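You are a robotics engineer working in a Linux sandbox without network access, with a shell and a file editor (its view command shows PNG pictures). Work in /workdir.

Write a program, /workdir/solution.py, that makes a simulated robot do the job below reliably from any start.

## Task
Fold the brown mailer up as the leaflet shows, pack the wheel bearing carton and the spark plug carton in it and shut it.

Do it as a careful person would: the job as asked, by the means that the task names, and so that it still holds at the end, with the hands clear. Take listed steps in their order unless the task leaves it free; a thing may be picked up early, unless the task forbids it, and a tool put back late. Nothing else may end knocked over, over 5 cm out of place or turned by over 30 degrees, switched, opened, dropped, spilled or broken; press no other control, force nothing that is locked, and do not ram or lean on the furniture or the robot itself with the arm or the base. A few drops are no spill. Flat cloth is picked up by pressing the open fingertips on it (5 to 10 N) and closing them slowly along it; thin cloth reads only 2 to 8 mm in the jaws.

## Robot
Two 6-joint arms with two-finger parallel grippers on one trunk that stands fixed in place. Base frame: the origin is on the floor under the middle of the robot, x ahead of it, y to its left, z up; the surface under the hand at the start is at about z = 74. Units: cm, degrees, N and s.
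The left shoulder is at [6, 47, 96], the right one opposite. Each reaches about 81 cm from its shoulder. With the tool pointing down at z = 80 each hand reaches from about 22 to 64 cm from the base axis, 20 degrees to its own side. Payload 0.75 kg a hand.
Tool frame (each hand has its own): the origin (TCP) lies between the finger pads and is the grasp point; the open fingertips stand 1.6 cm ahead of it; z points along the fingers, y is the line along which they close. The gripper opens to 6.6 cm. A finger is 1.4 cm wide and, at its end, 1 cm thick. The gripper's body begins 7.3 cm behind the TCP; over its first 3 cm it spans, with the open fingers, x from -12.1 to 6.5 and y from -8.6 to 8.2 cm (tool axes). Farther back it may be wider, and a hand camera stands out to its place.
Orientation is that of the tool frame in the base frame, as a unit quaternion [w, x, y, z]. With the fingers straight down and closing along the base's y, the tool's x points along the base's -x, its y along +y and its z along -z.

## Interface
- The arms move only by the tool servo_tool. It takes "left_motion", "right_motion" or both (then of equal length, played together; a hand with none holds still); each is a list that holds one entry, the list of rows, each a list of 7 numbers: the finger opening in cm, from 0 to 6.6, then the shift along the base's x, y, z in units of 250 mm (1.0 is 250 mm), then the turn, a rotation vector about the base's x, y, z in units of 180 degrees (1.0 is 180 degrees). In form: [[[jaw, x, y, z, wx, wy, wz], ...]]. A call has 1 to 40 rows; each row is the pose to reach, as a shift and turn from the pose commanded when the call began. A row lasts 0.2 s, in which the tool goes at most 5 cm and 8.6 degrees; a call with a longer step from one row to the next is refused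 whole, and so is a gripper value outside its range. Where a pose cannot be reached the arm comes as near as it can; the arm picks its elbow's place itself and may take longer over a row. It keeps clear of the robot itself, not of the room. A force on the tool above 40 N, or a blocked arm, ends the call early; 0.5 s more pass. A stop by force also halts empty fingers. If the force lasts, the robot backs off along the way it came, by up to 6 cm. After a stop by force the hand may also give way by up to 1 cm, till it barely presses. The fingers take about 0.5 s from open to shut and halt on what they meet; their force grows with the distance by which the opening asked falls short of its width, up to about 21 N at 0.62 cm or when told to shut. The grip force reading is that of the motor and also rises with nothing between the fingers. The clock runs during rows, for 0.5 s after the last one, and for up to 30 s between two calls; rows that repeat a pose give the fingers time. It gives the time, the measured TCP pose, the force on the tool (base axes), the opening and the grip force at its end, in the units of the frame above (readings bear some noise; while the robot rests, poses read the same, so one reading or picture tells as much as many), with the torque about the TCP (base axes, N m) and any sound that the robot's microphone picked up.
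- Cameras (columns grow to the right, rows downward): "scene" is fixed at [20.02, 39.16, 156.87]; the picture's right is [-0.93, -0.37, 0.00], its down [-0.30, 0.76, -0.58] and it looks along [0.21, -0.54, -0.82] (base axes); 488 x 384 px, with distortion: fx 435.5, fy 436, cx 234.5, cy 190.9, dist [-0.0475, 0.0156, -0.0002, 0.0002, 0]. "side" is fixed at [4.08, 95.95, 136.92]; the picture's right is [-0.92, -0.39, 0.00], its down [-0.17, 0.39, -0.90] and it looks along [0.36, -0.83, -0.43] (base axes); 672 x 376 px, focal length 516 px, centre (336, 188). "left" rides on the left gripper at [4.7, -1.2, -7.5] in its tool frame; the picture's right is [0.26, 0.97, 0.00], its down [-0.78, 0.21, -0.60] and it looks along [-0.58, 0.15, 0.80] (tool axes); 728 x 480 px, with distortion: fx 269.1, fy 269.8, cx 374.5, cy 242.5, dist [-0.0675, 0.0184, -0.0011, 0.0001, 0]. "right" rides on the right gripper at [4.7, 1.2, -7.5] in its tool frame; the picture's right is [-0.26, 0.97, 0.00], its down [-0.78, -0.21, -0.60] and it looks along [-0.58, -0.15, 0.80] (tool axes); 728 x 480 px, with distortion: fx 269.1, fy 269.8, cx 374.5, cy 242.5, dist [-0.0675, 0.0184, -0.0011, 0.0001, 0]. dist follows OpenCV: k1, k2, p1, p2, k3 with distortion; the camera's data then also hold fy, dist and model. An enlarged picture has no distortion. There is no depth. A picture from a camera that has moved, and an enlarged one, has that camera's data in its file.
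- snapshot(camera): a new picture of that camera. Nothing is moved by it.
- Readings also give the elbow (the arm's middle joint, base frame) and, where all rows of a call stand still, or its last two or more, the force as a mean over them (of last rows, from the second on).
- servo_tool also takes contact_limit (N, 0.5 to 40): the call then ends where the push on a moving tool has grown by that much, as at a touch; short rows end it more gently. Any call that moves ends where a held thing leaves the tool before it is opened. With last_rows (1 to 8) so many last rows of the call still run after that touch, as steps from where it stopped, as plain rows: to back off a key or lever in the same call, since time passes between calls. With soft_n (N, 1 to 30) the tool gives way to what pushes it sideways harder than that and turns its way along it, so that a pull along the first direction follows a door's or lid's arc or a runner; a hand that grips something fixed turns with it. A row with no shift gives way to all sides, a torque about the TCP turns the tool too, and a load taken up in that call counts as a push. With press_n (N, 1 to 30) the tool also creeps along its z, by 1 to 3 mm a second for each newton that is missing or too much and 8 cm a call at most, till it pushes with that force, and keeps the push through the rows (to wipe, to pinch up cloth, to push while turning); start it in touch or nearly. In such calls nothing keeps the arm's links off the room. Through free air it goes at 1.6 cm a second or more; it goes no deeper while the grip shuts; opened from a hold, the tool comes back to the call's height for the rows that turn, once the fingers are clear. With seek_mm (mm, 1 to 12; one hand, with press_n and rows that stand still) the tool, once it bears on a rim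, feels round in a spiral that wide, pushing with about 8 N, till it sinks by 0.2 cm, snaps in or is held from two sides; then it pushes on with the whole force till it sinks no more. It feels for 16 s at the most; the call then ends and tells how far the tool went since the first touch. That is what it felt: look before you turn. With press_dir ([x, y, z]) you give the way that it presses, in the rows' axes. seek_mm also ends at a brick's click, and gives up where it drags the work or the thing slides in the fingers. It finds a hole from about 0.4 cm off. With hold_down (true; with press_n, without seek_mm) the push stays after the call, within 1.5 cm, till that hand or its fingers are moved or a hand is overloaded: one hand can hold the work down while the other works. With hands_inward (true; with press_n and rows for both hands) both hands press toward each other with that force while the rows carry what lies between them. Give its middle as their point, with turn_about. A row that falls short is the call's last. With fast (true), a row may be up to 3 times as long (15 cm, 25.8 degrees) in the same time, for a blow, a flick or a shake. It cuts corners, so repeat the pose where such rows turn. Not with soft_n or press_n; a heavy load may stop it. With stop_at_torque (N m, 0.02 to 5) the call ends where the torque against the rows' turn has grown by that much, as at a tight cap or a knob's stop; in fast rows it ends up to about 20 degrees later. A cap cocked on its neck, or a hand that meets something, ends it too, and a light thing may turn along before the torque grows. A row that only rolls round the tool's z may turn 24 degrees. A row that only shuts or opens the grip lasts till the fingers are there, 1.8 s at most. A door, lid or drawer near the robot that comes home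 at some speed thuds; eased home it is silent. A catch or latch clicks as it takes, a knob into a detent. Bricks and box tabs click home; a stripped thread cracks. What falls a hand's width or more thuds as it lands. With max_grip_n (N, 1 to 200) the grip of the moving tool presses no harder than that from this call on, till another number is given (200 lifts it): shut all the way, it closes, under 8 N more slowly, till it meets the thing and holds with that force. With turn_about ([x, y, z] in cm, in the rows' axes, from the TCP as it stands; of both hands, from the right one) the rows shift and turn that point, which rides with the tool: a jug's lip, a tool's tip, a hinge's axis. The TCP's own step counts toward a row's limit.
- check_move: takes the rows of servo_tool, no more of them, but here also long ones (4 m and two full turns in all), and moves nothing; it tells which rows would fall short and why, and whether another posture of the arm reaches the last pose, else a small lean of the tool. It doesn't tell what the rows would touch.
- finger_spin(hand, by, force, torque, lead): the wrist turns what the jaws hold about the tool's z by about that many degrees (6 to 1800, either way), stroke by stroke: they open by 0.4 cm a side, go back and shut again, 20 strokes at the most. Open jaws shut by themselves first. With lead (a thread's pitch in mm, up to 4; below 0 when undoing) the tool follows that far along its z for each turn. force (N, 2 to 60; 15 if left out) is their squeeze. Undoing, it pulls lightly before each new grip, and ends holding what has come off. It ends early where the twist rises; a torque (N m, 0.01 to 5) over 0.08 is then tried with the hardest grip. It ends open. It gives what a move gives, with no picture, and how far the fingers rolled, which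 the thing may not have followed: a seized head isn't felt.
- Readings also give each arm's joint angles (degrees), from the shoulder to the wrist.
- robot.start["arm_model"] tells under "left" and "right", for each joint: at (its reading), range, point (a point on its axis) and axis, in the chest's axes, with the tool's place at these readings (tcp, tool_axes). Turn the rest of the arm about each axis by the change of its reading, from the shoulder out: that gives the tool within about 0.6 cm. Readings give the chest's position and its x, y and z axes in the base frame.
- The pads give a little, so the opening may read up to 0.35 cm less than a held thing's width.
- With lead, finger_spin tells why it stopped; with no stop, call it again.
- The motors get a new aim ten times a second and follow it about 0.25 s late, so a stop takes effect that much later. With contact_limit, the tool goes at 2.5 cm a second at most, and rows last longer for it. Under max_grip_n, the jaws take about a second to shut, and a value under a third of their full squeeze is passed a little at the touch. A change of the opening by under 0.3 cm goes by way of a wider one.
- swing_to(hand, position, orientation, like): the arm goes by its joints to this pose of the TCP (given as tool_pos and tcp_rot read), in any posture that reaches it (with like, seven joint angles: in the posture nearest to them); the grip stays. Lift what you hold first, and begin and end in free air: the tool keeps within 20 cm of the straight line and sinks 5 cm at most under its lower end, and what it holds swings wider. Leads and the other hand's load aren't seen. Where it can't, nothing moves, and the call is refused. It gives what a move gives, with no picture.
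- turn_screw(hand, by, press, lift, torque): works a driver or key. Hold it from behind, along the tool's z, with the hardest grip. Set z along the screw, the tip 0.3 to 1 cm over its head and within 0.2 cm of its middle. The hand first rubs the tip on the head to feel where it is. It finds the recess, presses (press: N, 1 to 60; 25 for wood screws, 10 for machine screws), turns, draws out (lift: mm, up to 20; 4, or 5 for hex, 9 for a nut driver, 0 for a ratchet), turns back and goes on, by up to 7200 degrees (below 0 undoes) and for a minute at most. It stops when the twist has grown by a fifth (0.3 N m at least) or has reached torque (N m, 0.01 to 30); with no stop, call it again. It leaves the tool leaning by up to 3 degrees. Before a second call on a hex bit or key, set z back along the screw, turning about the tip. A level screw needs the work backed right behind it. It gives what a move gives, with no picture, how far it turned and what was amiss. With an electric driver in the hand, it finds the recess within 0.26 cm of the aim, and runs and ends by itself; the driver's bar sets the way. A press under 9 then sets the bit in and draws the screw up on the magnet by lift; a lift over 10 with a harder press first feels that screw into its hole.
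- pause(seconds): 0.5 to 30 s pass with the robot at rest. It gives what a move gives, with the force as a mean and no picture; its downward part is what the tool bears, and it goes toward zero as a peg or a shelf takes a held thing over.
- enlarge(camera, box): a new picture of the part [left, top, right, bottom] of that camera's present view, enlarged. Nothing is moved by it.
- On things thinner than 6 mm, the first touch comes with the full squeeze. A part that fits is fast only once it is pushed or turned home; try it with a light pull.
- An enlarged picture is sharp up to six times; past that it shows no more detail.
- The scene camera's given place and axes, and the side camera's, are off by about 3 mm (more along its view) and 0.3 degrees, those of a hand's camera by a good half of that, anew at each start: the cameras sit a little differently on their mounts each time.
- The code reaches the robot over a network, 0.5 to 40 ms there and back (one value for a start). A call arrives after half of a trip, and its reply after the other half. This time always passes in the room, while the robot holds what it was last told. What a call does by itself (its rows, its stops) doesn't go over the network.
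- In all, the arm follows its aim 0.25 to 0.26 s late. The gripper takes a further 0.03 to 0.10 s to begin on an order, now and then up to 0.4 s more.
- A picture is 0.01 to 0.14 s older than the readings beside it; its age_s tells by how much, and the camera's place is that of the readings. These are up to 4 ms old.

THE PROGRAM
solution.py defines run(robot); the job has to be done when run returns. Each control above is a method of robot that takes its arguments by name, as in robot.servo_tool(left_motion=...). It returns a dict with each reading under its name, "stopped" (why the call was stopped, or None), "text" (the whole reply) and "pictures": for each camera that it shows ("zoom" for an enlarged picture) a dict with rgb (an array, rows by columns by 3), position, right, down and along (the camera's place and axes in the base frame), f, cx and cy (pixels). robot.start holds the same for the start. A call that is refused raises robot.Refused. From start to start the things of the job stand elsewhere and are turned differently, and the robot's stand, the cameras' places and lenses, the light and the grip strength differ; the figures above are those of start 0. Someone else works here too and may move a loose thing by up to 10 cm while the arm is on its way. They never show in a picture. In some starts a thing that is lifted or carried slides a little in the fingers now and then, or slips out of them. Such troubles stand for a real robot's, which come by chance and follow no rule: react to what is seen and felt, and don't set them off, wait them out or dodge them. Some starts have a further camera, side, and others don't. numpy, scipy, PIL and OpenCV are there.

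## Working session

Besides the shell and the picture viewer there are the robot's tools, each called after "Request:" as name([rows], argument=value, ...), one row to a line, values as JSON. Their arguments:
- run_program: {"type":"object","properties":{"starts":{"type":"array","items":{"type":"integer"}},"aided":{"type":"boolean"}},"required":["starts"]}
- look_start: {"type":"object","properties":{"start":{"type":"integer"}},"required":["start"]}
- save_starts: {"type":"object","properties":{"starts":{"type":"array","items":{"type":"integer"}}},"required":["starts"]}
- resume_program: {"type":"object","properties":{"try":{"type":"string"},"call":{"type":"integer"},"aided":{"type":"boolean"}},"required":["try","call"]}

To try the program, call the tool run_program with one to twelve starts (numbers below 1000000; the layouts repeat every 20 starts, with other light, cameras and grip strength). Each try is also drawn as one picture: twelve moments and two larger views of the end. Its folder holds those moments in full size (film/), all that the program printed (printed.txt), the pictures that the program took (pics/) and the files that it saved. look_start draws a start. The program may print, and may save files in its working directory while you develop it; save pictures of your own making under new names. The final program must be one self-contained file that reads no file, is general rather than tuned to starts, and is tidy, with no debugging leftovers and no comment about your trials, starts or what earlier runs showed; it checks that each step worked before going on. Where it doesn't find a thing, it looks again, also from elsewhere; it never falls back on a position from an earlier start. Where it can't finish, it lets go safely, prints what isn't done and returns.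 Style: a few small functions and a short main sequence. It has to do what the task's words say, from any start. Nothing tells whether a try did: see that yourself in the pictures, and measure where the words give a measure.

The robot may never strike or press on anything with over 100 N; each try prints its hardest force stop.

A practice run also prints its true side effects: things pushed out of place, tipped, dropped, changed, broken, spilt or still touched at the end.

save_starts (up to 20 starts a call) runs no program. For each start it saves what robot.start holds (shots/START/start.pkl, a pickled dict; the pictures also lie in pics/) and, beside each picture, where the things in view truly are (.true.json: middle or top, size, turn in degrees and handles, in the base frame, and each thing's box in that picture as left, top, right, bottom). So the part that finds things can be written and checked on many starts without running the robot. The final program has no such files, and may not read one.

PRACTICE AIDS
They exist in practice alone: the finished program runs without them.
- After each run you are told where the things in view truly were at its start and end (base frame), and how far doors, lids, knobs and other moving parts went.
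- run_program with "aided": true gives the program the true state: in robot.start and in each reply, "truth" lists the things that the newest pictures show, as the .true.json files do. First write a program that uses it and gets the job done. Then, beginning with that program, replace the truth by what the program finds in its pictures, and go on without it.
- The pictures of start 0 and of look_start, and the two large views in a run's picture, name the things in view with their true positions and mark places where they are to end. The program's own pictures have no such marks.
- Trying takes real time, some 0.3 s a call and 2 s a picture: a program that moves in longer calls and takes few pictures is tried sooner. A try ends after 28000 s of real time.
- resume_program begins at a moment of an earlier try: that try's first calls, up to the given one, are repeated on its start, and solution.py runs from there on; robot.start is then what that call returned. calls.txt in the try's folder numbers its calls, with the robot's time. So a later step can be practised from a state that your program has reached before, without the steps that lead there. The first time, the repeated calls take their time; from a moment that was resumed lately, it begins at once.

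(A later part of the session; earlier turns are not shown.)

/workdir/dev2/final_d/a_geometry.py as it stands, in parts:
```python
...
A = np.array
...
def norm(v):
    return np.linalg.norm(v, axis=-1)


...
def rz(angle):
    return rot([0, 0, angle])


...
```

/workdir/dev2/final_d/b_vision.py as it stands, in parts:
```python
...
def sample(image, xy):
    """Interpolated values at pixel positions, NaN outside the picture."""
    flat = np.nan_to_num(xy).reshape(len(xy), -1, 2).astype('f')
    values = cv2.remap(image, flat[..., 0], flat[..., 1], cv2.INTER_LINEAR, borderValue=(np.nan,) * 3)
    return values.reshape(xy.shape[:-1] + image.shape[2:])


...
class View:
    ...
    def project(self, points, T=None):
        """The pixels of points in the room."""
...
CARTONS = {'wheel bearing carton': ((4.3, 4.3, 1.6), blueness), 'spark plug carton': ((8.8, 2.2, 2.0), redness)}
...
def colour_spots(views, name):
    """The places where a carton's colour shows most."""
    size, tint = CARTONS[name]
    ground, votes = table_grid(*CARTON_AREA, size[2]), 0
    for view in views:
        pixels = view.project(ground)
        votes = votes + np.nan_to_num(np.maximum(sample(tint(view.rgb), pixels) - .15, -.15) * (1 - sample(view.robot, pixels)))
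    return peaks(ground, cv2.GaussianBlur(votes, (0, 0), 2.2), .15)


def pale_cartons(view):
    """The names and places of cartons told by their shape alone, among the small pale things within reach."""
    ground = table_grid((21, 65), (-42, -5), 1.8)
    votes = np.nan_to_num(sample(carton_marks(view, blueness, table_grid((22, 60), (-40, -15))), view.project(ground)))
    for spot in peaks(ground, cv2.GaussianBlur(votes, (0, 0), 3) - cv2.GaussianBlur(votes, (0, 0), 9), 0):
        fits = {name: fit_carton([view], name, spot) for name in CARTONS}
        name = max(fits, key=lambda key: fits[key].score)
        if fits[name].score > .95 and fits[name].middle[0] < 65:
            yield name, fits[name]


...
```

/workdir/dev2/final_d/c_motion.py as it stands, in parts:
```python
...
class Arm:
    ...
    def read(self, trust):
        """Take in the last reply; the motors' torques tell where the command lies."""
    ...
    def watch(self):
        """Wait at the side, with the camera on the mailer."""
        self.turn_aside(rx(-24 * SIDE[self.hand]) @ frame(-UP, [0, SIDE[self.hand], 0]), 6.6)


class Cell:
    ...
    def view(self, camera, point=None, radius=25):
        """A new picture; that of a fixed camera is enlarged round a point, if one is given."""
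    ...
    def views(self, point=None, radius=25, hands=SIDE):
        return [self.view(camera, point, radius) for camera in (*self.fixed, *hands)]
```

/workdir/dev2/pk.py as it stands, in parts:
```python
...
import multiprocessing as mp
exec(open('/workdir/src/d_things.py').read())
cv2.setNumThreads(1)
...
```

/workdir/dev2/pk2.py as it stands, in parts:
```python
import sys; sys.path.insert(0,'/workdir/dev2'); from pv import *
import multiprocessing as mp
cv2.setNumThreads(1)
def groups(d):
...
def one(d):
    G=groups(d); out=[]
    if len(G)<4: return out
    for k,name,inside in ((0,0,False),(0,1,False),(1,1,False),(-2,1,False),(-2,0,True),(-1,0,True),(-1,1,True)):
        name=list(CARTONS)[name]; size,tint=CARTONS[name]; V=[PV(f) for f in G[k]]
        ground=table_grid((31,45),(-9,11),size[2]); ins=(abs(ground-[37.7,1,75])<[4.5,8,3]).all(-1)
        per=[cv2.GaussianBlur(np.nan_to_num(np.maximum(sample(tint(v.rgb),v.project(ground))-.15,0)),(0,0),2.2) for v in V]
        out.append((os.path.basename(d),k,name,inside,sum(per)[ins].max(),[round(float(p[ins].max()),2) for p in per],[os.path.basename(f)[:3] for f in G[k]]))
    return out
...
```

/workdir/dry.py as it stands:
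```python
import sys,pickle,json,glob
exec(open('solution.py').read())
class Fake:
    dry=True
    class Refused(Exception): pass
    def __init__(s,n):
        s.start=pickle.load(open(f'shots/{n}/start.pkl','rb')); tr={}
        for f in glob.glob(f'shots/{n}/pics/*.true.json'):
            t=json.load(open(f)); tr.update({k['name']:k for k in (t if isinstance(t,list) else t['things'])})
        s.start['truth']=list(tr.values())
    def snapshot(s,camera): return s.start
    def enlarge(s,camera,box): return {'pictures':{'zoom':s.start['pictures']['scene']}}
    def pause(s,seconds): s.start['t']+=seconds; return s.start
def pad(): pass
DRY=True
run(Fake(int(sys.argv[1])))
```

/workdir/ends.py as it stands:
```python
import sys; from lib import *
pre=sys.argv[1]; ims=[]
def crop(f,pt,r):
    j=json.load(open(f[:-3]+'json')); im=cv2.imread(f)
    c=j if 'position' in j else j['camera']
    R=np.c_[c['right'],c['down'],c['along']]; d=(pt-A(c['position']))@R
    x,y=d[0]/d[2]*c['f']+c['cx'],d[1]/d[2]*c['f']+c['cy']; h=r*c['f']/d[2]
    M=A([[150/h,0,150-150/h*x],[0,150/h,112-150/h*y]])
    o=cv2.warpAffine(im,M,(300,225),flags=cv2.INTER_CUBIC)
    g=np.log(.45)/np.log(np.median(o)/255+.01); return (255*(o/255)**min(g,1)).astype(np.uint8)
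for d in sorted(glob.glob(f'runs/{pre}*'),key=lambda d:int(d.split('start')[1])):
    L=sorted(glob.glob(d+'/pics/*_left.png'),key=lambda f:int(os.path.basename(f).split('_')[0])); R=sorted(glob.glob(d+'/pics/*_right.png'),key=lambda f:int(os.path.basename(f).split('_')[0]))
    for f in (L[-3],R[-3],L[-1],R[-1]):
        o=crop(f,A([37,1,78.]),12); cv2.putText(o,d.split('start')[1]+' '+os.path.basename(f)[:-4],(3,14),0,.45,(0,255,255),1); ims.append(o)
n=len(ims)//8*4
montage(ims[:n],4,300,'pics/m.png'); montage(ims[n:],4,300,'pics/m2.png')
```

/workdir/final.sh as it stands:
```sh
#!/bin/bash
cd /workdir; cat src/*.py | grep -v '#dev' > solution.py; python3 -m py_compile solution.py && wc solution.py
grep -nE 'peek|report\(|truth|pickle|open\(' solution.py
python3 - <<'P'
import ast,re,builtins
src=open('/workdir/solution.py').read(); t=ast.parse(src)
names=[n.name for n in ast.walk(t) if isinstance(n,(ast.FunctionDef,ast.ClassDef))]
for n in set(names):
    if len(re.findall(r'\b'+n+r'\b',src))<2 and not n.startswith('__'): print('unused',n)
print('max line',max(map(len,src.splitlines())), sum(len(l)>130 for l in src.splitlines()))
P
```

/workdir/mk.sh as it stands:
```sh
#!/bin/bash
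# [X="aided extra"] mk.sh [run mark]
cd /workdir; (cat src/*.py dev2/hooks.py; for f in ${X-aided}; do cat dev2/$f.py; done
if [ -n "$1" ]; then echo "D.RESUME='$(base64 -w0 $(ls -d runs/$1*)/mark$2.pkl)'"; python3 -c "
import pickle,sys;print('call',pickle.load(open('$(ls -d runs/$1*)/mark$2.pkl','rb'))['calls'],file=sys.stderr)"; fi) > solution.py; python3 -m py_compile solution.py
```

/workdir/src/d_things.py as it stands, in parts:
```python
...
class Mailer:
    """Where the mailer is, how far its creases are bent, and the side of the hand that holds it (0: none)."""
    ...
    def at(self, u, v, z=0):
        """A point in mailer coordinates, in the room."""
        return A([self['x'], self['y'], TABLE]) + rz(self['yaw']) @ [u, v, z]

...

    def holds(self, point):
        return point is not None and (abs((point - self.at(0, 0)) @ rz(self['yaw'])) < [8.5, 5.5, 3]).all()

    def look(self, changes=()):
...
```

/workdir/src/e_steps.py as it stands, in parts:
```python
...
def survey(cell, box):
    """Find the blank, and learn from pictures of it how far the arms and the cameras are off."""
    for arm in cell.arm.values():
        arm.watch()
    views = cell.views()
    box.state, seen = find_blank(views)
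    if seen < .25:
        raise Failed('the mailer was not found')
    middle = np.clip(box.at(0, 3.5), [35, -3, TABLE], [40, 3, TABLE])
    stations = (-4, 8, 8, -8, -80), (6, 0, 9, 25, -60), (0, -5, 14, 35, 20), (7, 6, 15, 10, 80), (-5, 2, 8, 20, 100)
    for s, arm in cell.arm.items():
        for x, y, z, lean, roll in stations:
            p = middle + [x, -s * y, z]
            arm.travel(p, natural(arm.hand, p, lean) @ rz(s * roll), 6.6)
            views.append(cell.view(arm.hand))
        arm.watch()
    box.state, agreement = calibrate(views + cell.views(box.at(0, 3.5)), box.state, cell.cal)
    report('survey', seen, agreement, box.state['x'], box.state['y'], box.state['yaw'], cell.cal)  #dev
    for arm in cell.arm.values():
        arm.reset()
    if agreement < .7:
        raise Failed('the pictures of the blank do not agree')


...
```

View /workdir/pics/m.png

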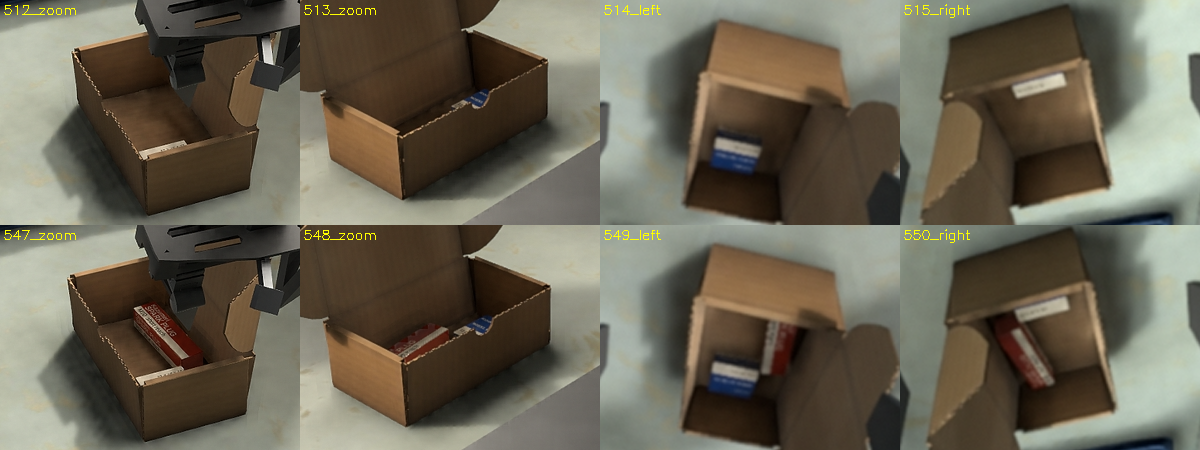

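```bash
cd /workdir; python3 - <<'E'
def rep(p,a,b):
    s=open(p).read(); assert s.count(a)==1,a; open(p,'w').write(s.replace(a,b))
rep('src/b_vision.py','def pale_cartons(view):','''def colour_share(views, tint, grid):
    """How much a carton's full colour fills the best patch of a grid of points, summed over the views."""
    votes = sum(sample(tint(view.rgb) * (1 - view.robot), view.project(grid)) > .9 for view in views)
    return cv2.GaussianBlur(votes.astype('f'), (0, 0), 2.2, borderType=cv2.BORDER_CONSTANT).max()


def pale_cartons(view):''')
rep('src/d_things.py','''    def holds(self, point):
        return point is not None and (abs((point - self.at(0, 0)) @ rz(self['yaw'])) < [8.5, 5.5, 3]).all()
''','''    def inside(self, height):
        """Points over the mailer's base, half a centimetre apart."""
        return A([[self.at(u, v, height) for u in np.linspace(-8, 8, 33)] for v in np.linspace(-4.5, 4.5, 19)])
''')
rep('src/e_steps.py','''    for arm in cell.arm.values():
        arm.watch()
    return box.holds(next(colour_spots(cell.views(box.at(0, 0), 14), name), None))''','''    size, tint = CARTONS[name]
    for arm in cell.arm.values():
        arm.watch()
    return colour_share(cell.views(box.at(0, 0), 14), tint, box.inside(size[2])) > .2''')
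s=open('dev2/pk2.py').read()
a=s.index('        ground=table_grid'); b=s.index('    return out\nif')
s=s[:a]+"        b=Mailer(None); b.state=dict(x=37.7,y=1,yaw=-89); out.append((os.path.basename(d),k,name,inside,colour_share(V,tint,b.inside(size[2])),0,[os.path.basename(f)[:3] for f in G[k]]))\n"+s[b:]
s=s.replace("import multiprocessing as mp","import multiprocessing as mp\nexec(open('/workdir/src/d_things.py').read())").replace('S[:6]','S[:4]')
open('dev2/pk4.py','w').write(s)
s=open('dev2/pk.py').read()
a=s.index('                size,tint='); b=s.index('    return out\nif')
s=s[:a]+"""                size,tint=CARTONS[name]; t=A(r['cartons'][name]['centre'])
                if t[2]<77: out.append((run,i,name,bool(norm(t[:2]-b.at(0,0)[:2])<8),colour_share(V,tint,b.inside(size[2])),0))
"""+s[b:]
open('dev2/pk5.py','w').write(s)
E
python3 dev2/pk4.py; python3 dev2/pk5.py
```

```text
wheel bearing carton False 87 [0. 0. 0. 0. 0. 0. 0.]
     061_start80 0 0.0 0 ['503', '504', '505', '506']
     061_start81 0 0.0 0 ['575', '576', '577', '578']
     061_start82 0 0.0 0 ['470', '471', '472', '473']
     061_start83 0 0.0 0 ['478', '479', '480', '481']
wheel bearing carton True 174 [0.13 0.38 0.61 0.91 1.4  1.59 1.86]
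     070_start123 -2 0.13 0 ['512', '513', '514', '515']
     070_start123 -1 0.21 0 ['547', '548', '549', '550']
     068_start103 -2 0.34 0 ['509', '510', '511', '512']
     068_start103 -1 0.34 0 ['545', '546', '547', '548']
spark plug carton False 261 [0.   0.   0.   0.   0.   0.03 0.14]
     061_start82 1 0.14 0 ['503', '504', '505', '506']
     061_start88 0 0.11 0 ['508', '509', '510', '511']
     067_start116 0 0.06 0 ['615', '616', '617', '618']
     067_start118 0 0.06 0 ['512', '513', '514', '515']
spark plug carton True 87 [0.46 0.59 0.73 1.18 1.64 1.81 1.93]
     050_start27 -1 0.46 0 ['560', '561', '562', '563']
     058_start60 -1 0.52 0 ['677', '678', '679']
     058_start62 -1 0.61 0 ['528', '529', '530']
     068_start107 -1 0.63 0 ['566', '567', '568', '569']
wheel bearing carton False 37 in [0. 0. 0. 0. 0. 0. 0.] out [0. 0. 0. 0. 0.]
wheel bearing carton True 100 in [0.4  0.52 0.62 1.04 1.53 2.08 2.51] out [0. 0. 0. 0. 0.]
spark plug carton False 104 in [0.   0.   0.   0.   0.   0.03 0.06] out [0. 0. 0. 0. 0.]
spark plug carton True 33 in [0.71 0.74 0.83 1.23 1.73 1.91 2.04] out [0. 0. 0. 0. 0.]
```

```bash
cd /workdir; sed -i 's/box.inside(size\[2\])) > .2$/box.inside(size[2])) > .03 * size[0]/' src/e_steps.py; grep -n "def packed" -A7 src/e_steps.py; sed -n 46,54p dev2/dry.py | cut -c1-220
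```

```text
138:def packed(cell, box, name):
139-    """Whether a carton is seen inside the mailer."""
140-    size, tint = CARTONS[name]
141-    for arm in cell.arm.values():
142-        arm.watch()
143-    return colour_share(cell.views(box.at(0, 0), 14), tint, box.inside(size[2])) > .03 * size[0]
144-
145-
Mailer.measure=measure
find_blank=lambda v:(true_state(tr,dict(dict.fromkeys(CREASES,0.),yaw=0))[0],1); calibrate=lambda v,s,c:(s,1)
CAR={n:Carton(A([*tr[n]['centre'][:2],TABLE]),tr[n]["yaw"],CARTONS[n][0],1) for n in CARTONS}
find_cartons=lambda v:dict(CAR); colour_spots=lambda v,n:iter([CAR[n].middle]); ear_stands_out=lambda *a:False
_pick=pick
def pick(cell,cartons,name,target,choices):
    p,R=_pick(cell,cartons,name,target,choices); CAR[name]=Carton(target*[1,1,0]+TABLE*UP,np.degrees(np.arctan2(-R[0,1],R[1,1])),CARTONS[name][0],1); print('   to',target,R[:,2],p); return p,R
latch0=latch
TRY=[0]
```

```bash
cd /workdir; sed -i 's/colour_spots=lambda v,n:iter(\[CAR\[n\].middle\]);/colour_share=lambda v,t,g:float(norm(CAR[next(n for n in CARTONS if CARTONS[n][1] is t)].middle-g).min()<3);/' dev2/dry.py; ./mk.sh; python3 dev2/dry.py 11 2>&1 | grep -v '!!' | tail -22; ./final.sh; mkdir -p dev2/final_e; cp src/*.py dev2/final_e/; cp solution.py dev2/final_e/solution.txt; diff solution.py dev2/final_d/solution.txt; python3 ends.py 070
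```

```text
===== 3 align[0.8] call 0 t105
===== 4 raise_front[] call 0 t124
===== 5 raise_back[] call 0 t232
===== 6 fold_ear[1, 1] call 0 t330
===== 7 fold_ear[1, -1] call 0 t376
===== 8 fold_ear[-1, 1] call 0 t407
===== 9 fold_ear[-1, -1] call 0 t465
===== 10 raise_side[-1] call 0 t496
===== 11 roll_side[-1] call 0 t528
===== 12 raise_side[1] call 0 t581
===== 13 roll_side[1] call 0 t641
===== 14 pack['wheel bearing carton'] call 0 t695
   to [36.9 -3.2 75.1] [ 0.2   0.   -0.98] [36.9  -3.2  75.63]
===== 15 pack['spark plug carton'] call 0 t741
   to [39.2  3.4 76.1] [-0.01  0.15 -0.99] [39.2   3.4  76.61]
===== 16 fold_tuck[-1] call 0 t772
===== 17 fold_wing[-1] call 0 t816
===== 18 fold_wing[1] call 0 t851
===== 19 shut[] call 0 t913
===== 20 square_front[] call 0 t997
The mailer is packed and shut.
looks 52 t 1035.2000000000007
 1607 10092 73244 solution.py
unused run
max line 129 0
585,590d584
< def colour_share(views, tint, grid):
<     """How much a carton's full colour fills the best patch of a grid of points, summed over the views."""
<     votes = sum(sample(tint(view.rgb) * (1 - view.robot), view.project(grid)) > .9 for view in views)
<     return cv2.GaussianBlur(votes.astype('f'), (0, 0), 2.2, borderType=cv2.BORDER_CONSTANT).max()
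< 
< 
842,844c836,837
<     def inside(self, height):
<         """Points over the mailer's base, half a centimetre apart."""
<         return A([[self.at(u, v, height) for u in np.linspace(-8, 8, 33)] for v in np.linspace(-4.5, 4.5, 19)])
---
>     def holds(self, point):
>         return point is not None and (abs((point - self.at(0, 0)) @ rz(self['yaw'])) < [8.5, 5.5, 3]).all()
1013d1005
<     size, tint = CARTONS[name]
1016c1008
<     return colour_share(cell.views(box.at(0, 0), 14), tint, box.inside(size[2])) > .03 * size[0]
---
>     return box.holds(next(colour_spots(cell.views(box.at(0, 0), 14), name), None))
```

View /workdir/pics/m2.png

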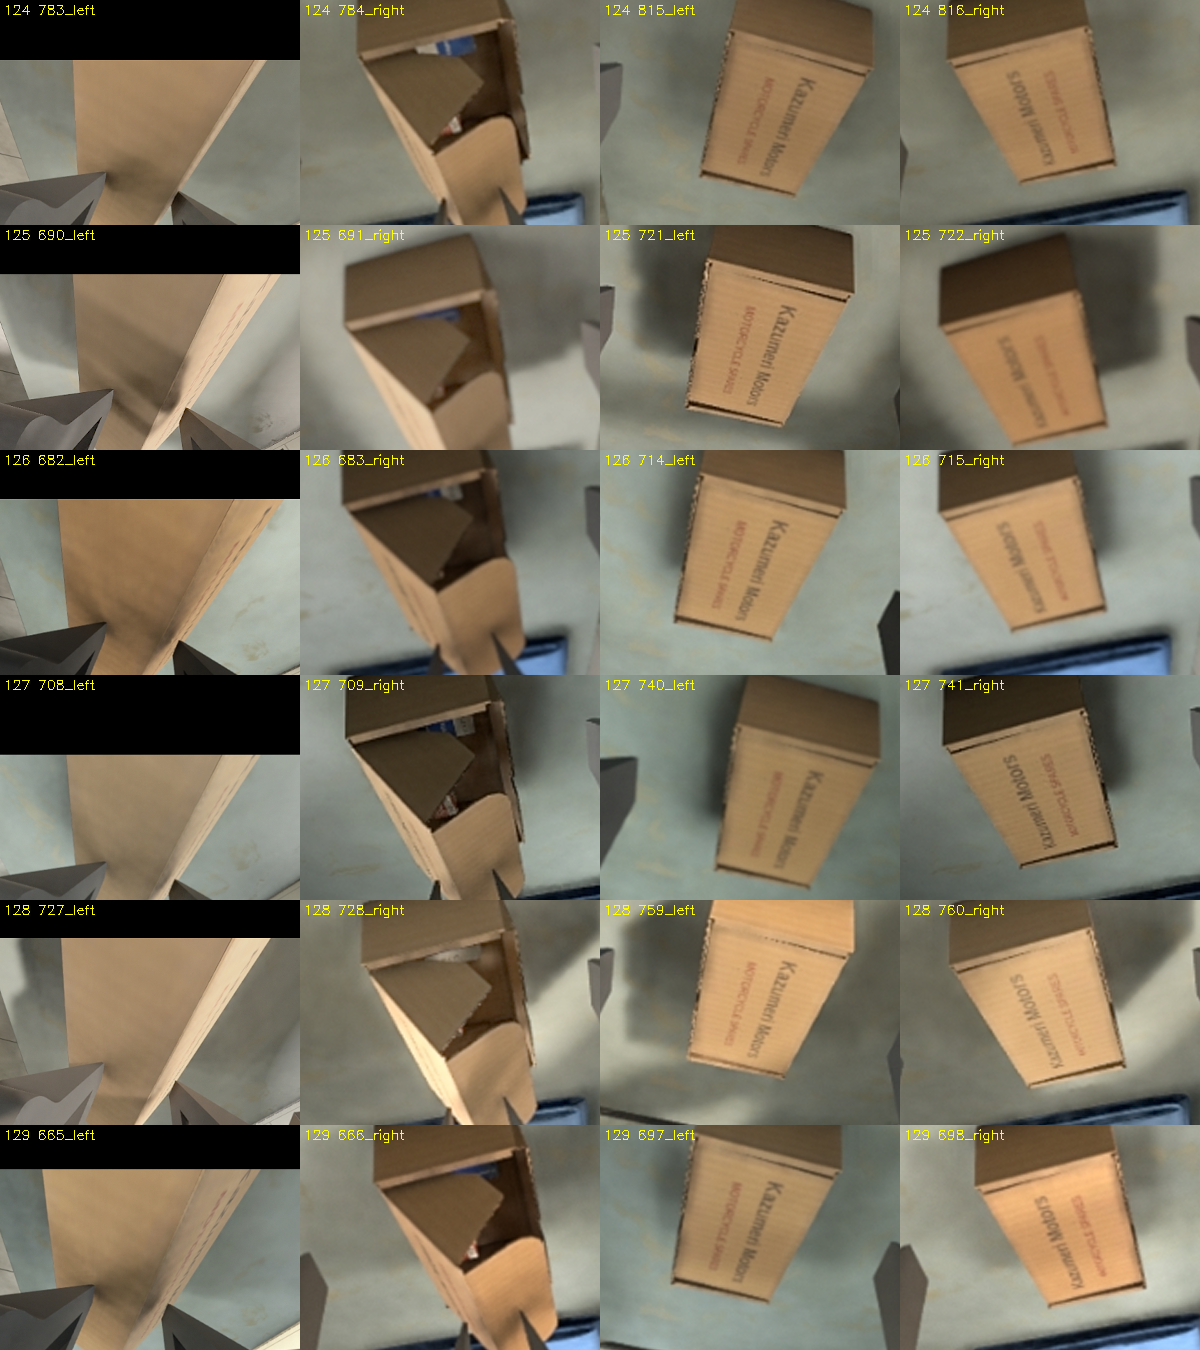

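View /workdir/pics/m.png

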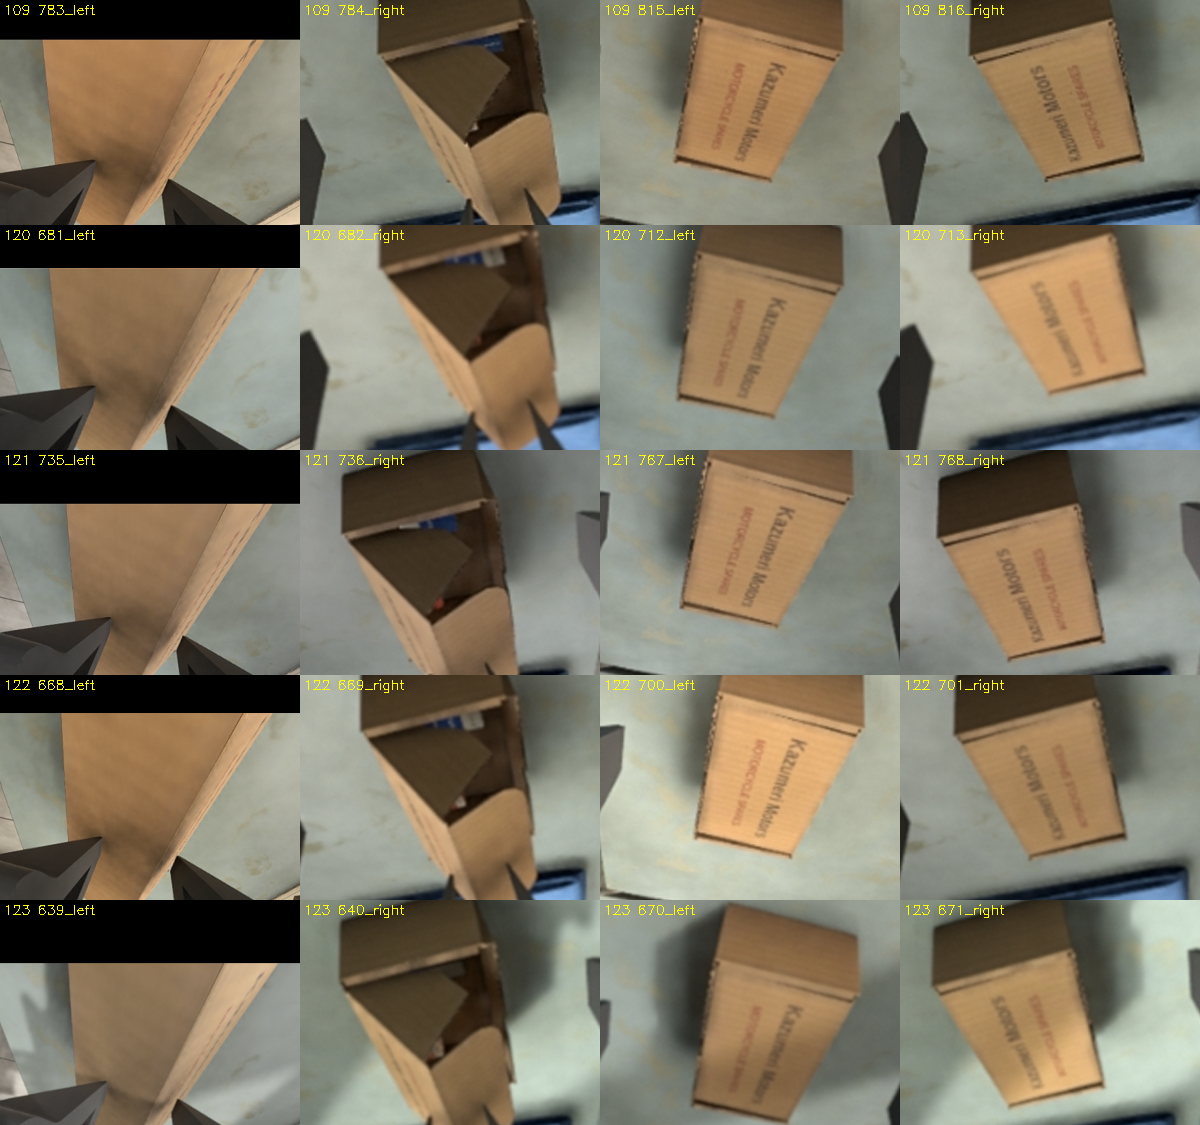

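Request:
run_program(starts=[128,118,130,131,132,133,134,135,136,137,138,139])

```text
start 128: the program ran to its end; ended at 1168 s after 629 calls; force stops 0; side effects: none; picture: runs/071_start128/film.png
truly, at the start (base frame, cm): brown mailer middle [35.2, -2.3, 74.1], turned -73.0 degrees; wheel bearing carton middle [42.4, -30.9, 74.8], turned -26.0 degrees; brown mailer inside top [35.6, -2.1, 74.2], turned -73.0 degrees; spark plug carton middle [29.7, -30.2, 75.0], turned 134.0 degrees; brown mailer front wall middle [28.0, -4.5, 74.1], turned to 0.0 degrees (shut 90.0, open 0.0); brown mailer left front ear middle [25.1, 5.4, 74.1], turned to -0.0 degrees (shut 90.0, open 0.0); brown mailer left outer wall middle [31.8, 8.8, 74.1], turned to -0.0 degrees (shut 90.0, open 0.0); brown mailer right front ear middle [31.2, -14.3, 74.1], turned to -0.0 degrees (shut 90.0, open 0.0); brown mailer left wall top middle [30.8, 11.8, 74.1], turned to -0.0 degrees (shut 90.0, open 0.0); brown mailer right inner wall middle [40.5, -19.3, 74.1], turned to -0.0 degrees (shut 90.0, open 0.0); brown mailer back wall middle [42.4, 0.0, 74.1], turned to -0.0 degrees (shut 90.0, open 0.0); brown mailer right outer wall middle [38.6, -13.3, 74.1], turned to -0.0 degrees (shut 90.0, open 0.0); brown mailer left back ear middle [39.2, 9.8, 74.1], turned to 0.0 degrees (shut 90.0, open 0.0); brown mailer left inner wall middle [29.9, 14.8, 74.1], turned to -0.0 degrees (shut 90.0, open 0.0); brown mailer right wall top middle [39.6, -16.3, 74.1], turned to -0.0 degrees (shut 90.0, open 0.0); brown mailer right back ear middle [45.3, -9.9, 74.1], turned to 0.0 degrees (shut 90.0, open 0.0)
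truly, at the end (base frame, cm): brown mailer middle [37.3, 0.8, 74.1], turned -89.0 degrees; wheel bearing carton middle [36.9, -3.8, 75.0], turned 91.0 degrees; brown mailer inside top [37.7, 0.8, 74.2], turned -89.0 degrees; spark plug carton middle [39.1, 3.2, 75.2], turned -84.0 degrees; brown mailer left wall top middle [37.1, 9.2, 80.0], turned to 86.0 degrees (shut 90.0, open 0.0); brown mailer right wall top middle [37.4, -7.6, 80.0], turned to 94.2 degrees (shut 90.0, open 0.0); brown mailer left outer wall middle [37.1, 9.4, 77.1], turned to 89.5 degrees (shut 90.0, open 0.0); brown mailer left lid wing middle [37.2, 8.4, 77.6], turned to 92.5 degrees (shut 90.0, open 0.0); brown mailer left front ear middle [34.5, 9.1, 76.9], turned to 89.4 degrees (shut 90.0, open 0.0); brown mailer left inner wall middle [37.1, 8.9, 77.2], turned to 93.3 degrees (shut 90.0, open 0.0); brown mailer left back ear middle [39.7, 9.2, 76.8], turned to 89.4 degrees (shut 90.0, open 0.0); brown mailer right outer wall middle [37.4, -7.8, 77.1], turned to 89.6 degrees (shut 90.0, open 0.0); brown mailer right front ear middle [34.8, -7.6, 76.9], turned to 89.4 degrees (shut 90.0, open 0.0); brown mailer right lid wing middle [37.5, -6.9, 77.6], turned to 92.3 degrees (shut 90.0, open 0.0); brown mailer right inner wall middle [37.4, -7.3, 77.1], turned to 85.1 degrees (shut 90.0, open 0.0); brown mailer right back ear middle [40.0, -7.5, 76.8], turned to 89.4 degrees (shut 90.0, open 0.0)
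truly, parts that move: brown mailer front wall turns from 90 (shut) to 0 (open) degrees: 0 at the start, 0 to 141.8 on the way, 89.2 at the end; brown mailer left front ear turns from 90 (shut) to 0 (open) degrees: -0 at the start, -4.3 to 145.5 on the way, 89.4 at the end; brown mailer left outer wall turns from 90 (shut) to 0 (open) degrees: -0 at the start, -1.2 to 90.4 on the way, 89.5 at the end; brown mailer right front ear turns from 90 (shut) to 0 (open) degrees: -0 at the start, -5.1 to 145.1 on the way, 89.4 at the end; brown mailer left wall top turns from 90 (shut) to 0 (open) degrees: -0 at the start, -0.5 to 87.5 on the way, 86 at the end; brown mailer right inner wall turns from 90 (shut) to 0 (open) degrees: -0 at the start, -0 to 107.7 on the way, 85.1 at the end; brown mailer back wall turns from 90 (shut) to 0 (open) degrees: -0 at the start, -0.6 to 153.6 on the way, 91.1 at the end; brown mailer right outer wall turns from 90 (shut) to 0 (open) degrees: -0 at the start, -1.9 to 90.1 on the way, 89.6 at the end
The mailer is packed and shut.

start 118: the program ran to its end; ended at 1225 s after 655 calls; force stops 0; side effects: none; picture: runs/071_start118/film.png
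truly, at the start (base frame, cm): brown mailer middle [33.3, -0.6, 74.1], turned -94.0 degrees; wheel bearing carton middle [47.2, -22.3, 74.8], turned 144.0 degrees; brown mailer inside top [33.7, -0.7, 74.2], turned -94.0 degrees; spark plug carton middle [37.2, -27.1, 75.0], turned 60.0 degrees; brown mailer left outer wall middle [34.0, 10.9, 74.1], turned to -0.0 degrees (shut 90.0, open 0.0); brown mailer left back ear middle [41.3, 9.2, 74.1], turned to 0.0 degrees (shut 90.0, open 0.0); brown mailer back wall middle [40.8, -1.1, 74.1], turned to -0.0 degrees (shut 90.0, open 0.0); brown mailer left wall top middle [34.2, 14.1, 74.1], turned to -0.0 degrees (shut 90.0, open 0.0); brown mailer left front ear middle [26.6, 10.2, 74.1], turned to -0.0 degrees (shut 90.0, open 0.0); brown mailer front wall middle [25.8, -0.1, 74.1], turned to 0.0 degrees (shut 90.0, open 0.0); brown mailer left inner wall middle [34.5, 17.2, 74.1], turned to -0.0 degrees (shut 90.0, open 0.0); brown mailer left lid wing middle [48.9, 8.3, 74.1], turned to 0.0 degrees (shut 90.0, open 0.0); brown mailer lid middle [48.2, -1.6, 74.1], turned to -0.0 degrees (shut 90.0, open 0.0); brown mailer right back ear middle [39.9, -11.4, 74.1], turned to 0.0 degrees (shut 90.0, open 0.0); brown mailer right outer wall middle [32.5, -12.1, 74.1], turned to -0.0 degrees (shut 90.0, open 0.0); brown mailer right front ear middle [25.2, -10.4, 74.1], turned to -0.0 degrees (shut 90.0, open 0.0)
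truly, at the end (base frame, cm): brown mailer middle [37.9, 1.2, 74.1], turned -88.0 degrees; wheel bearing carton middle [37.3, -3.3, 75.0], turned -88.0 degrees; spark plug carton middle [39.0, 3.5, 75.2], turned 100.0 degrees; brown mailer left wall top middle [37.7, 9.5, 80.0], turned to 88.6 degrees (shut 90.0, open 0.0); brown mailer right wall top middle [38.2, -7.2, 80.0], turned to 86.5 degrees (shut 90.0, open 0.0); brown mailer left outer wall middle [37.7, 9.8, 77.1], turned to 89.5 degrees (shut 90.0, open 0.0); brown mailer left lid wing middle [37.8, 8.8, 77.6], turned to 93.7 degrees (shut 90.0, open 0.0); brown mailer left inner wall middle [37.7, 9.3, 77.1], turned to 90.7 degrees (shut 90.0, open 0.0); brown mailer left back ear middle [40.3, 9.6, 76.8], turned to 89.4 degrees (shut 90.0, open 0.0); brown mailer right outer wall middle [38.2, -7.4, 77.1], turned to 89.5 degrees (shut 90.0, open 0.0); brown mailer right lid wing middle [38.2, -6.5, 77.6], turned to 92.0 degrees (shut 90.0, open 0.0); brown mailer right inner wall middle [38.2, -6.9, 77.2], turned to 92.8 degrees (shut 90.0, open 0.0); brown mailer right back ear middle [40.7, -7.1, 76.8], turned to 89.4 degrees (shut 90.0, open 0.0); brown mailer lid middle [37.9, 1.2, 79.8], turned to 91.5 degrees (shut 90.0, open 0.0); folded work t-shirt middle [45.2, 40.5, 76.9], turned -89.0 degrees; brown mailer front wall middle [33.3, 1.0, 77.0], turned to 89.2 degrees (shut 90.0, open 0.0)
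truly, parts that move: brown mailer left outer wall turns from 90 (shut) to 0 (open) degrees: -0 at the start, -1.3 to 90.4 on the way, 89.5 at the end; brown mailer left back ear turns from 90 (shut) to 0 (open) degrees: 0 at the start, -27.1 to 141.2 on the way, 89.4 at the end; brown mailer back wall turns from 90 (shut) to 0 (open) degrees: -0 at the start, -0.6 to 151.7 on the way, 91.2 at the end; brown mailer left wall top turns from 90 (shut) to 0 (open) degrees: -0 at the start, -0 to 102.8 on the way, 88.6 at the end; brown mailer left front ear turns from 90 (shut) to 0 (open) degrees: -0 at the start, -4.1 to 142.5 on the way, 89.4 at the end; brown mailer front wall turns from 90 (shut) to 0 (open) degrees: 0 at the start, 0 to 141.7 on the way, 89.2 at the end; brown mailer left inner wall turns from 90 (shut) to 0 (open) degrees: -0 at the start, -0.1 to 107.8 on the way, 90.7 at the end; brown mailer left lid wing turns from 90 (shut) to 0 (open) degrees: 0 at the start, -1 to 157.9 on the way, 93.7 at the end
pack wheel bearing carton: the carton is not in the fingers
The mailer is packed and shut.

start 130: the program ran to its end; ended at 317 s after 146 calls; force stops 0; side effects: none; picture: runs/071_start130/film.png
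truly, at the start (base frame, cm): brown mailer middle [36.8, 2.5, 74.1], turned 112.0 degrees; wheel bearing carton middle [51.7, -25.5, 74.8], turned 101.0 degrees; brown mailer inside top [36.4, 2.3, 74.2], turned 112.0 degrees; spark plug carton middle [45.1, -29.8, 75.0], turned -110.0 degrees; brown mailer right outer wall middle [32.4, 13.2, 74.1], turned to -0.0 degrees (shut 90.0, open 0.0); brown mailer back wall middle [29.8, -0.3, 74.1], turned to -0.0 degrees (shut 90.0, open 0.0); brown mailer front wall middle [43.7, 5.3, 74.1], turned to 0.0 degrees (shut 90.0, open 0.0); brown mailer right back ear middle [26.1, 9.3, 74.1], turned to 0.0 degrees (shut 90.0, open 0.0); brown mailer right front ear middle [39.7, 14.8, 74.1], turned to -0.0 degrees (shut 90.0, open 0.0); brown mailer right wall top middle [31.2, 16.1, 74.1], turned to -0.0 degrees (shut 90.0, open 0.0); brown mailer right inner wall middle [30.1, 19.0, 74.1], turned to -0.0 degrees (shut 90.0, open 0.0); brown mailer lid middle [22.9, -3.1, 74.1], turned to -0.0 degrees (shut 90.0, open 0.0); brown mailer left outer wall middle [41.1, -8.2, 74.1], turned to -0.0 degrees (shut 90.0, open 0.0); brown mailer left back ear middle [33.8, -9.8, 74.1], turned to 0.0 degrees (shut 90.0, open 0.0); brown mailer right lid wing middle [19.1, 6.0, 74.1], turned to 0.0 degrees (shut 90.0, open 0.0); brown mailer left front ear middle [47.5, -4.3, 74.1], turned to -0.0 degrees (shut 90.0, open 0.0)
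truly, at the end (base frame, cm): brown mailer middle [36.8, 2.5, 74.1], turned 112.0 degrees; wheel bearing carton middle [51.7, -25.5, 74.8], turned 101.0 degrees; brown mailer inside top [36.4, 2.3, 74.2], turned 112.0 degrees; spark plug carton middle [45.1, -29.8, 75.0], turned -110.0 degrees; brown mailer right inner wall middle [30.1, 19.0, 74.1], turned to -0.0 degrees (shut 90.0, open 0.0); brown mailer right wall top middle [31.2, 16.1, 74.1], turned to -0.0 degrees (shut 90.0, open 0.0); brown mailer right outer wall middle [32.4, 13.2, 74.1], turned to -0.0 degrees (shut 90.0, open 0.0); brown mailer left lid wing middle [26.6, -12.3, 74.1], turned to 0.0 degrees (shut 90.0, open 0.0); brown mailer right back ear middle [26.1, 9.3, 74.1], turned to 0.0 degrees (shut 90.0, open 0.0); brown mailer left back ear middle [33.8, -9.8, 74.1], turned to 0.0 degrees (shut 90.0, open 0.0); brown mailer right front ear middle [39.7, 14.8, 74.1], turned to -0.0 degrees (shut 90.0, open 0.0); brown mailer left inner wall middle [43.5, -14.0, 74.1], turned to -0.0 degrees (shut 90.0, open 0.0); brown mailer left wall top middle [42.3, -11.1, 74.1], turned to -0.0 degrees (shut 90.0, open 0.0); brown mailer right lid wing middle [19.1, 6.0, 74.1], turned to 0.0 degrees (shut 90.0, open 0.0); brown mailer left outer wall middle [41.1, -8.2, 74.1], turned to -0.0 degrees (shut 90.0, open 0.0); brown mailer lid middle [22.9, -3.1, 74.1], turned to -0.0 degrees (shut 90.0, open 0.0)
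truly, parts that move: brown mailer right outer wall turns from 90 (shut) to 0 (open) degrees: -0 at the start, -0 to -0 on the way, -0 at the end; brown mailer back wall turns from 90 (shut) to 0 (open) degrees: -0 at the start, -0 to -0 on the way, -0 at the end; brown mailer front wall turns from 90 (shut) to 0 (open) degrees: 0 at the start, 0 to 0 on the way, 0 at the end; brown mailer right back ear turns from 90 (shut) to 0 (open) degrees: 0 at the start, 0 to 0 on the way, 0 at the end; brown mailer right front ear turns from 90 (shut) to 0 (open) degrees: -0 at the start, -0 to -0 on the way, -0 at the end; brown mailer right wall top turns from 90 (shut) to 0 (open) degrees: -0 at the start, -0 to -0 on the way, -0 at the end; brown mailer right inner wall turns from 90 (shut) to 0 (open) degrees: -0 at the start, -0 to -0 on the way, -0 at the end; brown mailer lid turns from 90 (shut) to 0 (open) degrees: -0 at the start, -0 to -0 on the way, -0 at the end
survey: the mailer was not found
survey: the mailer was not found
survey: the mailer was not found
survey: the mailer was not found
survey: the mailer was not found
survey: the mailer was not found
Not done: survey, set aside wheel bearing carton, set aside spark plug carton, align 0.8, raise front, raise back, fold ear 1 1, fold ear 1 -1, fold ear -1 1, fold ear -1 -1, raise side -1, roll side -1, raise side 1, roll side 1, pack wheel bearing carton, pack spark plug carton, fold tuck -1, fold wing -1, fold wing 1, shut, square front

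start 131: the program ran to its end; ended at 1236 s after 679 calls; force stops 0; side effects: none; picture: runs/071_start131/film.png
truly, at the start (base frame, cm): brown mailer middle [33.5, 6.5, 74.1], turned -157.0 degrees; wheel bearing carton middle [52.8, -19.2, 74.8], turned -123.0 degrees; brown mailer inside top [33.6, 6.1, 74.2], turned -157.0 degrees; spark plug carton middle [22.8, -23.7, 75.0], turned -111.0 degrees; brown mailer tuck flap middle [42.2, -13.8, 74.1], turned to -0.0 degrees (shut 90.0, open 0.0); brown mailer right lid wing middle [30.3, -11.2, 74.1], turned to 0.0 degrees (shut 90.0, open 0.0); brown mailer lid middle [39.4, -7.3, 74.1], turned to -0.0 degrees (shut 90.0, open 0.0); brown mailer right back ear middle [26.9, -4.3, 74.1], turned to 0.0 degrees (shut 90.0, open 0.0); brown mailer back wall middle [36.4, -0.4, 74.1], turned to -0.0 degrees (shut 90.0, open 0.0); brown mailer front wall middle [30.5, 13.4, 74.1], turned to 0.0 degrees (shut 90.0, open 0.0); brown mailer left lid wing middle [48.5, -3.4, 74.1], turned to 0.0 degrees (shut 90.0, open 0.0); brown mailer left front ear middle [40.0, 17.3, 74.1], turned to -0.0 degrees (shut 90.0, open 0.0); brown mailer left outer wall middle [44.1, 11.1, 74.1], turned to -0.0 degrees (shut 90.0, open 0.0); brown mailer right front ear middle [21.1, 9.2, 74.1], turned to -0.0 degrees (shut 90.0, open 0.0); brown mailer left wall top middle [47.0, 12.3, 74.1], turned to -0.0 degrees (shut 90.0, open 0.0); brown mailer right outer wall middle [22.8, 2.0, 74.1], turned to -0.0 degrees (shut 90.0, open 0.0)
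truly, at the end (base frame, cm): brown mailer middle [37.5, 1.0, 74.1], turned -88.0 degrees; wheel bearing carton middle [37.0, -3.5, 75.0], turned 2.0 degrees; brown mailer inside top [37.9, 1.0, 74.2], turned -88.0 degrees; spark plug carton middle [39.1, 3.5, 75.2], turned -82.0 degrees; brown mailer left wall top middle [37.2, 9.4, 80.0], turned to 88.9 degrees (shut 90.0, open 0.0); brown mailer right wall top middle [37.8, -7.4, 80.0], turned to 86.0 degrees (shut 90.0, open 0.0); brown mailer left outer wall middle [37.2, 9.6, 77.1], turned to 89.5 degrees (shut 90.0, open 0.0); brown mailer left lid wing middle [37.3, 8.7, 77.6], turned to 92.0 degrees (shut 90.0, open 0.0); brown mailer left front ear middle [34.5, 9.3, 76.9], turned to 89.4 degrees (shut 90.0, open 0.0); brown mailer left inner wall middle [37.2, 9.1, 77.1], turned to 90.4 degrees (shut 90.0, open 0.0); brown mailer left back ear middle [39.8, 9.5, 76.8], turned to 89.4 degrees (shut 90.0, open 0.0); brown mailer right front ear middle [35.2, -7.4, 76.9], turned to 89.4 degrees (shut 90.0, open 0.0); brown mailer right outer wall middle [37.8, -7.6, 77.1], turned to 89.5 degrees (shut 90.0, open 0.0); brown mailer right lid wing middle [37.9, -6.7, 77.6], turned to 91.3 degrees (shut 90.0, open 0.0); brown mailer right inner wall middle [37.8, -7.1, 77.2], turned to 93.2 degrees (shut 90.0, open 0.0); brown mailer right back ear middle [40.4, -7.2, 76.8], turned to 89.4 degrees (shut 90.0, open 0.0)
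truly, parts that move: brown mailer tuck flap turns from 90 (shut) to 0 (open) degrees: -0 at the start, -3.5 to 114 on the way, 88.2 at the end; brown mailer right lid wing turns from 90 (shut) to 0 (open) degrees: 0 at the start, -10.5 to 153.7 on the way, 91.3 at the end; brown mailer lid turns from 90 (shut) to 0 (open) degrees: -0 at the start, -2.5 to 91.4 on the way, 91.3 at the end; brown mailer right back ear turns from 90 (shut) to 0 (open) degrees: 0 at the start, -13.4 to 138.8 on the way, 89.4 at the end; brown mailer back wall turns from 90 (shut) to 0 (open) degrees: -0 at the start, -0.5 to 152.9 on the way, 91.3 at the end; brown mailer front wall turns from 90 (shut) to 0 (open) degrees: 0 at the start, 0 to 142.1 on the way, 89.1 at the end; brown mailer left lid wing turns from 90 (shut) to 0 (open) degrees: 0 at the start, -1.4 to 158 on the way, 92 at the end; brown mailer left front ear turns from 90 (shut) to 0 (open) degrees: -0 at the start, -4.6 to 145.8 on the way, 89.4 at the end
The mailer is packed and shut.

start 132: the program ran to its end; ended at 1188 s after 631 calls; force stops 0; side effects: none; picture: runs/071_start132/film.png
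truly, at the start (base frame, cm): brown mailer middle [33.4, 6.1, 74.1], turned -133.0 degrees; wheel bearing carton middle [47.1, -28.4, 74.8], turned -30.0 degrees; brown mailer inside top [33.7, 5.8, 74.2], turned -133.0 degrees; spark plug carton middle [28.2, -21.7, 75.0], turned 159.0 degrees; brown mailer front wall middle [27.9, 11.2, 74.1], turned to 0.0 degrees (shut 90.0, open 0.0); brown mailer left outer wall middle [41.2, 14.6, 74.1], turned to -0.0 degrees (shut 90.0, open 0.0); brown mailer back wall middle [39.0, 1.0, 74.1], turned to -0.0 degrees (shut 90.0, open 0.0); brown mailer left front ear middle [35.0, 18.7, 74.1], turned to -0.0 degrees (shut 90.0, open 0.0); brown mailer left back ear middle [45.8, 8.7, 74.1], turned to 0.0 degrees (shut 90.0, open 0.0); brown mailer left wall top middle [43.4, 16.9, 74.1], turned to -0.0 degrees (shut 90.0, open 0.0); brown mailer right front ear middle [21.0, 3.5, 74.1], turned to -0.0 degrees (shut 90.0, open 0.0); brown mailer right outer wall middle [25.6, -2.4, 74.1], turned to -0.0 degrees (shut 90.0, open 0.0); brown mailer left inner wall middle [45.5, 19.2, 74.1], turned to -0.0 degrees (shut 90.0, open 0.0); brown mailer right back ear middle [31.8, -6.5, 74.1], turned to 0.0 degrees (shut 90.0, open 0.0); brown mailer lid middle [44.4, -4.1, 74.1], turned to -0.0 degrees (shut 90.0, open 0.0); brown mailer right wall top middle [23.4, -4.8, 74.1], turned to -0.0 degrees (shut 90.0, open 0.0)
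truly, at the end (base frame, cm): brown mailer middle [37.6, 1.3, 74.1], turned -90.0 degrees; wheel bearing carton middle [37.1, -3.3, 75.0], turned 90.0 degrees; brown mailer inside top [38.0, 1.3, 74.2], turned -90.0 degrees; spark plug carton middle [39.7, 3.4, 75.2], turned -87.0 degrees; brown mailer left wall top middle [37.6, 9.6, 80.0], turned to 86.9 degrees (shut 90.0, open 0.0); brown mailer right wall top middle [37.7, -7.1, 80.0], turned to 89.8 degrees (shut 90.0, open 0.0); brown mailer left outer wall middle [37.6, 9.9, 77.1], turned to 89.5 degrees (shut 90.0, open 0.0); brown mailer left lid wing middle [37.6, 8.9, 77.6], turned to 92.4 degrees (shut 90.0, open 0.0); brown mailer left front ear middle [34.9, 9.6, 76.9], turned to 89.4 degrees (shut 90.0, open 0.0); brown mailer left inner wall middle [37.6, 9.4, 77.2], turned to 92.3 degrees (shut 90.0, open 0.0); brown mailer left back ear middle [40.1, 9.7, 76.8], turned to 89.4 degrees (shut 90.0, open 0.0); brown mailer right outer wall middle [37.7, -7.3, 77.1], turned to 89.5 degrees (shut 90.0, open 0.0); brown mailer right lid wing middle [37.7, -6.4, 77.6], turned to 92.1 degrees (shut 90.0, open 0.0); brown mailer right front ear middle [35.0, -7.1, 76.9], turned to 89.4 degrees (shut 90.0, open 0.0); brown mailer right inner wall middle [37.7, -6.8, 77.1], turned to 89.5 degrees (shut 90.0, open 0.0); brown mailer right back ear middle [40.2, -7.1, 76.8], turned to 89.4 degrees (shut 90.0, open 0.0)
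truly, parts that move: brown mailer front wall turns from 90 (shut) to 0 (open) degrees: 0 at the start, 0 to 141.7 on the way, 89.2 at the end; brown mailer left outer wall turns from 90 (shut) to 0 (open) degrees: -0 at the start, -1.3 to 90.4 on the way, 89.5 at the end; brown mailer back wall turns from 90 (shut) to 0 (open) degrees: -0 at the start, -0.7 to 152.5 on the way, 91.1 at the end; brown mailer left front ear turns from 90 (shut) to 0 (open) degrees: -0 at the start, -4.1 to 145.5 on the way, 89.4 at the end; brown mailer left back ear turns from 90 (shut) to 0 (open) degrees: 0 at the start, -27.6 to 139.5 on the way, 89.4 at the end; brown mailer left wall top turns from 90 (shut) to 0 (open) degrees: -0 at the start, -0 to 90.1 on the way, 86.9 at the end; brown mailer right front ear turns from 90 (shut) to 0 (open) degrees: -0 at the start, -5.1 to 139.9 on the way, 89.4 at the end; brown mailer right outer wall turns from 90 (shut) to 0 (open) degrees: -0 at the start, -0.9 to 90.2 on the way, 89.5 at the end
The mailer is packed and shut.

start 133: the program ran to its end; ended at 1227 s after 644 calls; force stops 0; side effects: none; picture: runs/071_start133/film.png
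truly, at the start (base frame, cm): brown mailer middle [36.0, 2.7, 74.1], turned -107.0 degrees; wheel bearing carton middle [29.5, -20.9, 74.8], turned -135.0 degrees; brown mailer inside top [36.3, 2.6, 74.2], turned -107.0 degrees; spark plug carton middle [46.1, -25.8, 75.0], turned 113.0 degrees; brown mailer right inner wall middle [30.8, -14.4, 74.1], turned to -0.0 degrees (shut 90.0, open 0.0); brown mailer right wall top middle [31.7, -11.4, 74.1], turned to -0.0 degrees (shut 90.0, open 0.0); brown mailer right back ear middle [40.0, -9.3, 74.1], turned to 0.0 degrees (shut 90.0, open 0.0); brown mailer right outer wall middle [32.6, -8.4, 74.1], turned to -0.0 degrees (shut 90.0, open 0.0); brown mailer right lid wing middle [47.5, -11.2, 74.1], turned to 0.0 degrees (shut 90.0, open 0.0); brown mailer front wall middle [28.8, 4.9, 74.1], turned to 0.0 degrees (shut 90.0, open 0.0); brown mailer left front ear middle [31.9, 14.7, 74.1], turned to -0.0 degrees (shut 90.0, open 0.0); brown mailer right front ear middle [25.9, -5.1, 74.1], turned to -0.0 degrees (shut 90.0, open 0.0); brown mailer left outer wall middle [39.3, 13.7, 74.1], turned to -0.0 degrees (shut 90.0, open 0.0); brown mailer back wall middle [43.2, 0.5, 74.1], turned to -0.0 degrees (shut 90.0, open 0.0); brown mailer left wall top middle [40.2, 16.8, 74.1], turned to -0.0 degrees (shut 90.0, open 0.0); brown mailer left back ear middle [46.0, 10.4, 74.1], turned to 0.0 degrees (shut 90.0, open 0.0)
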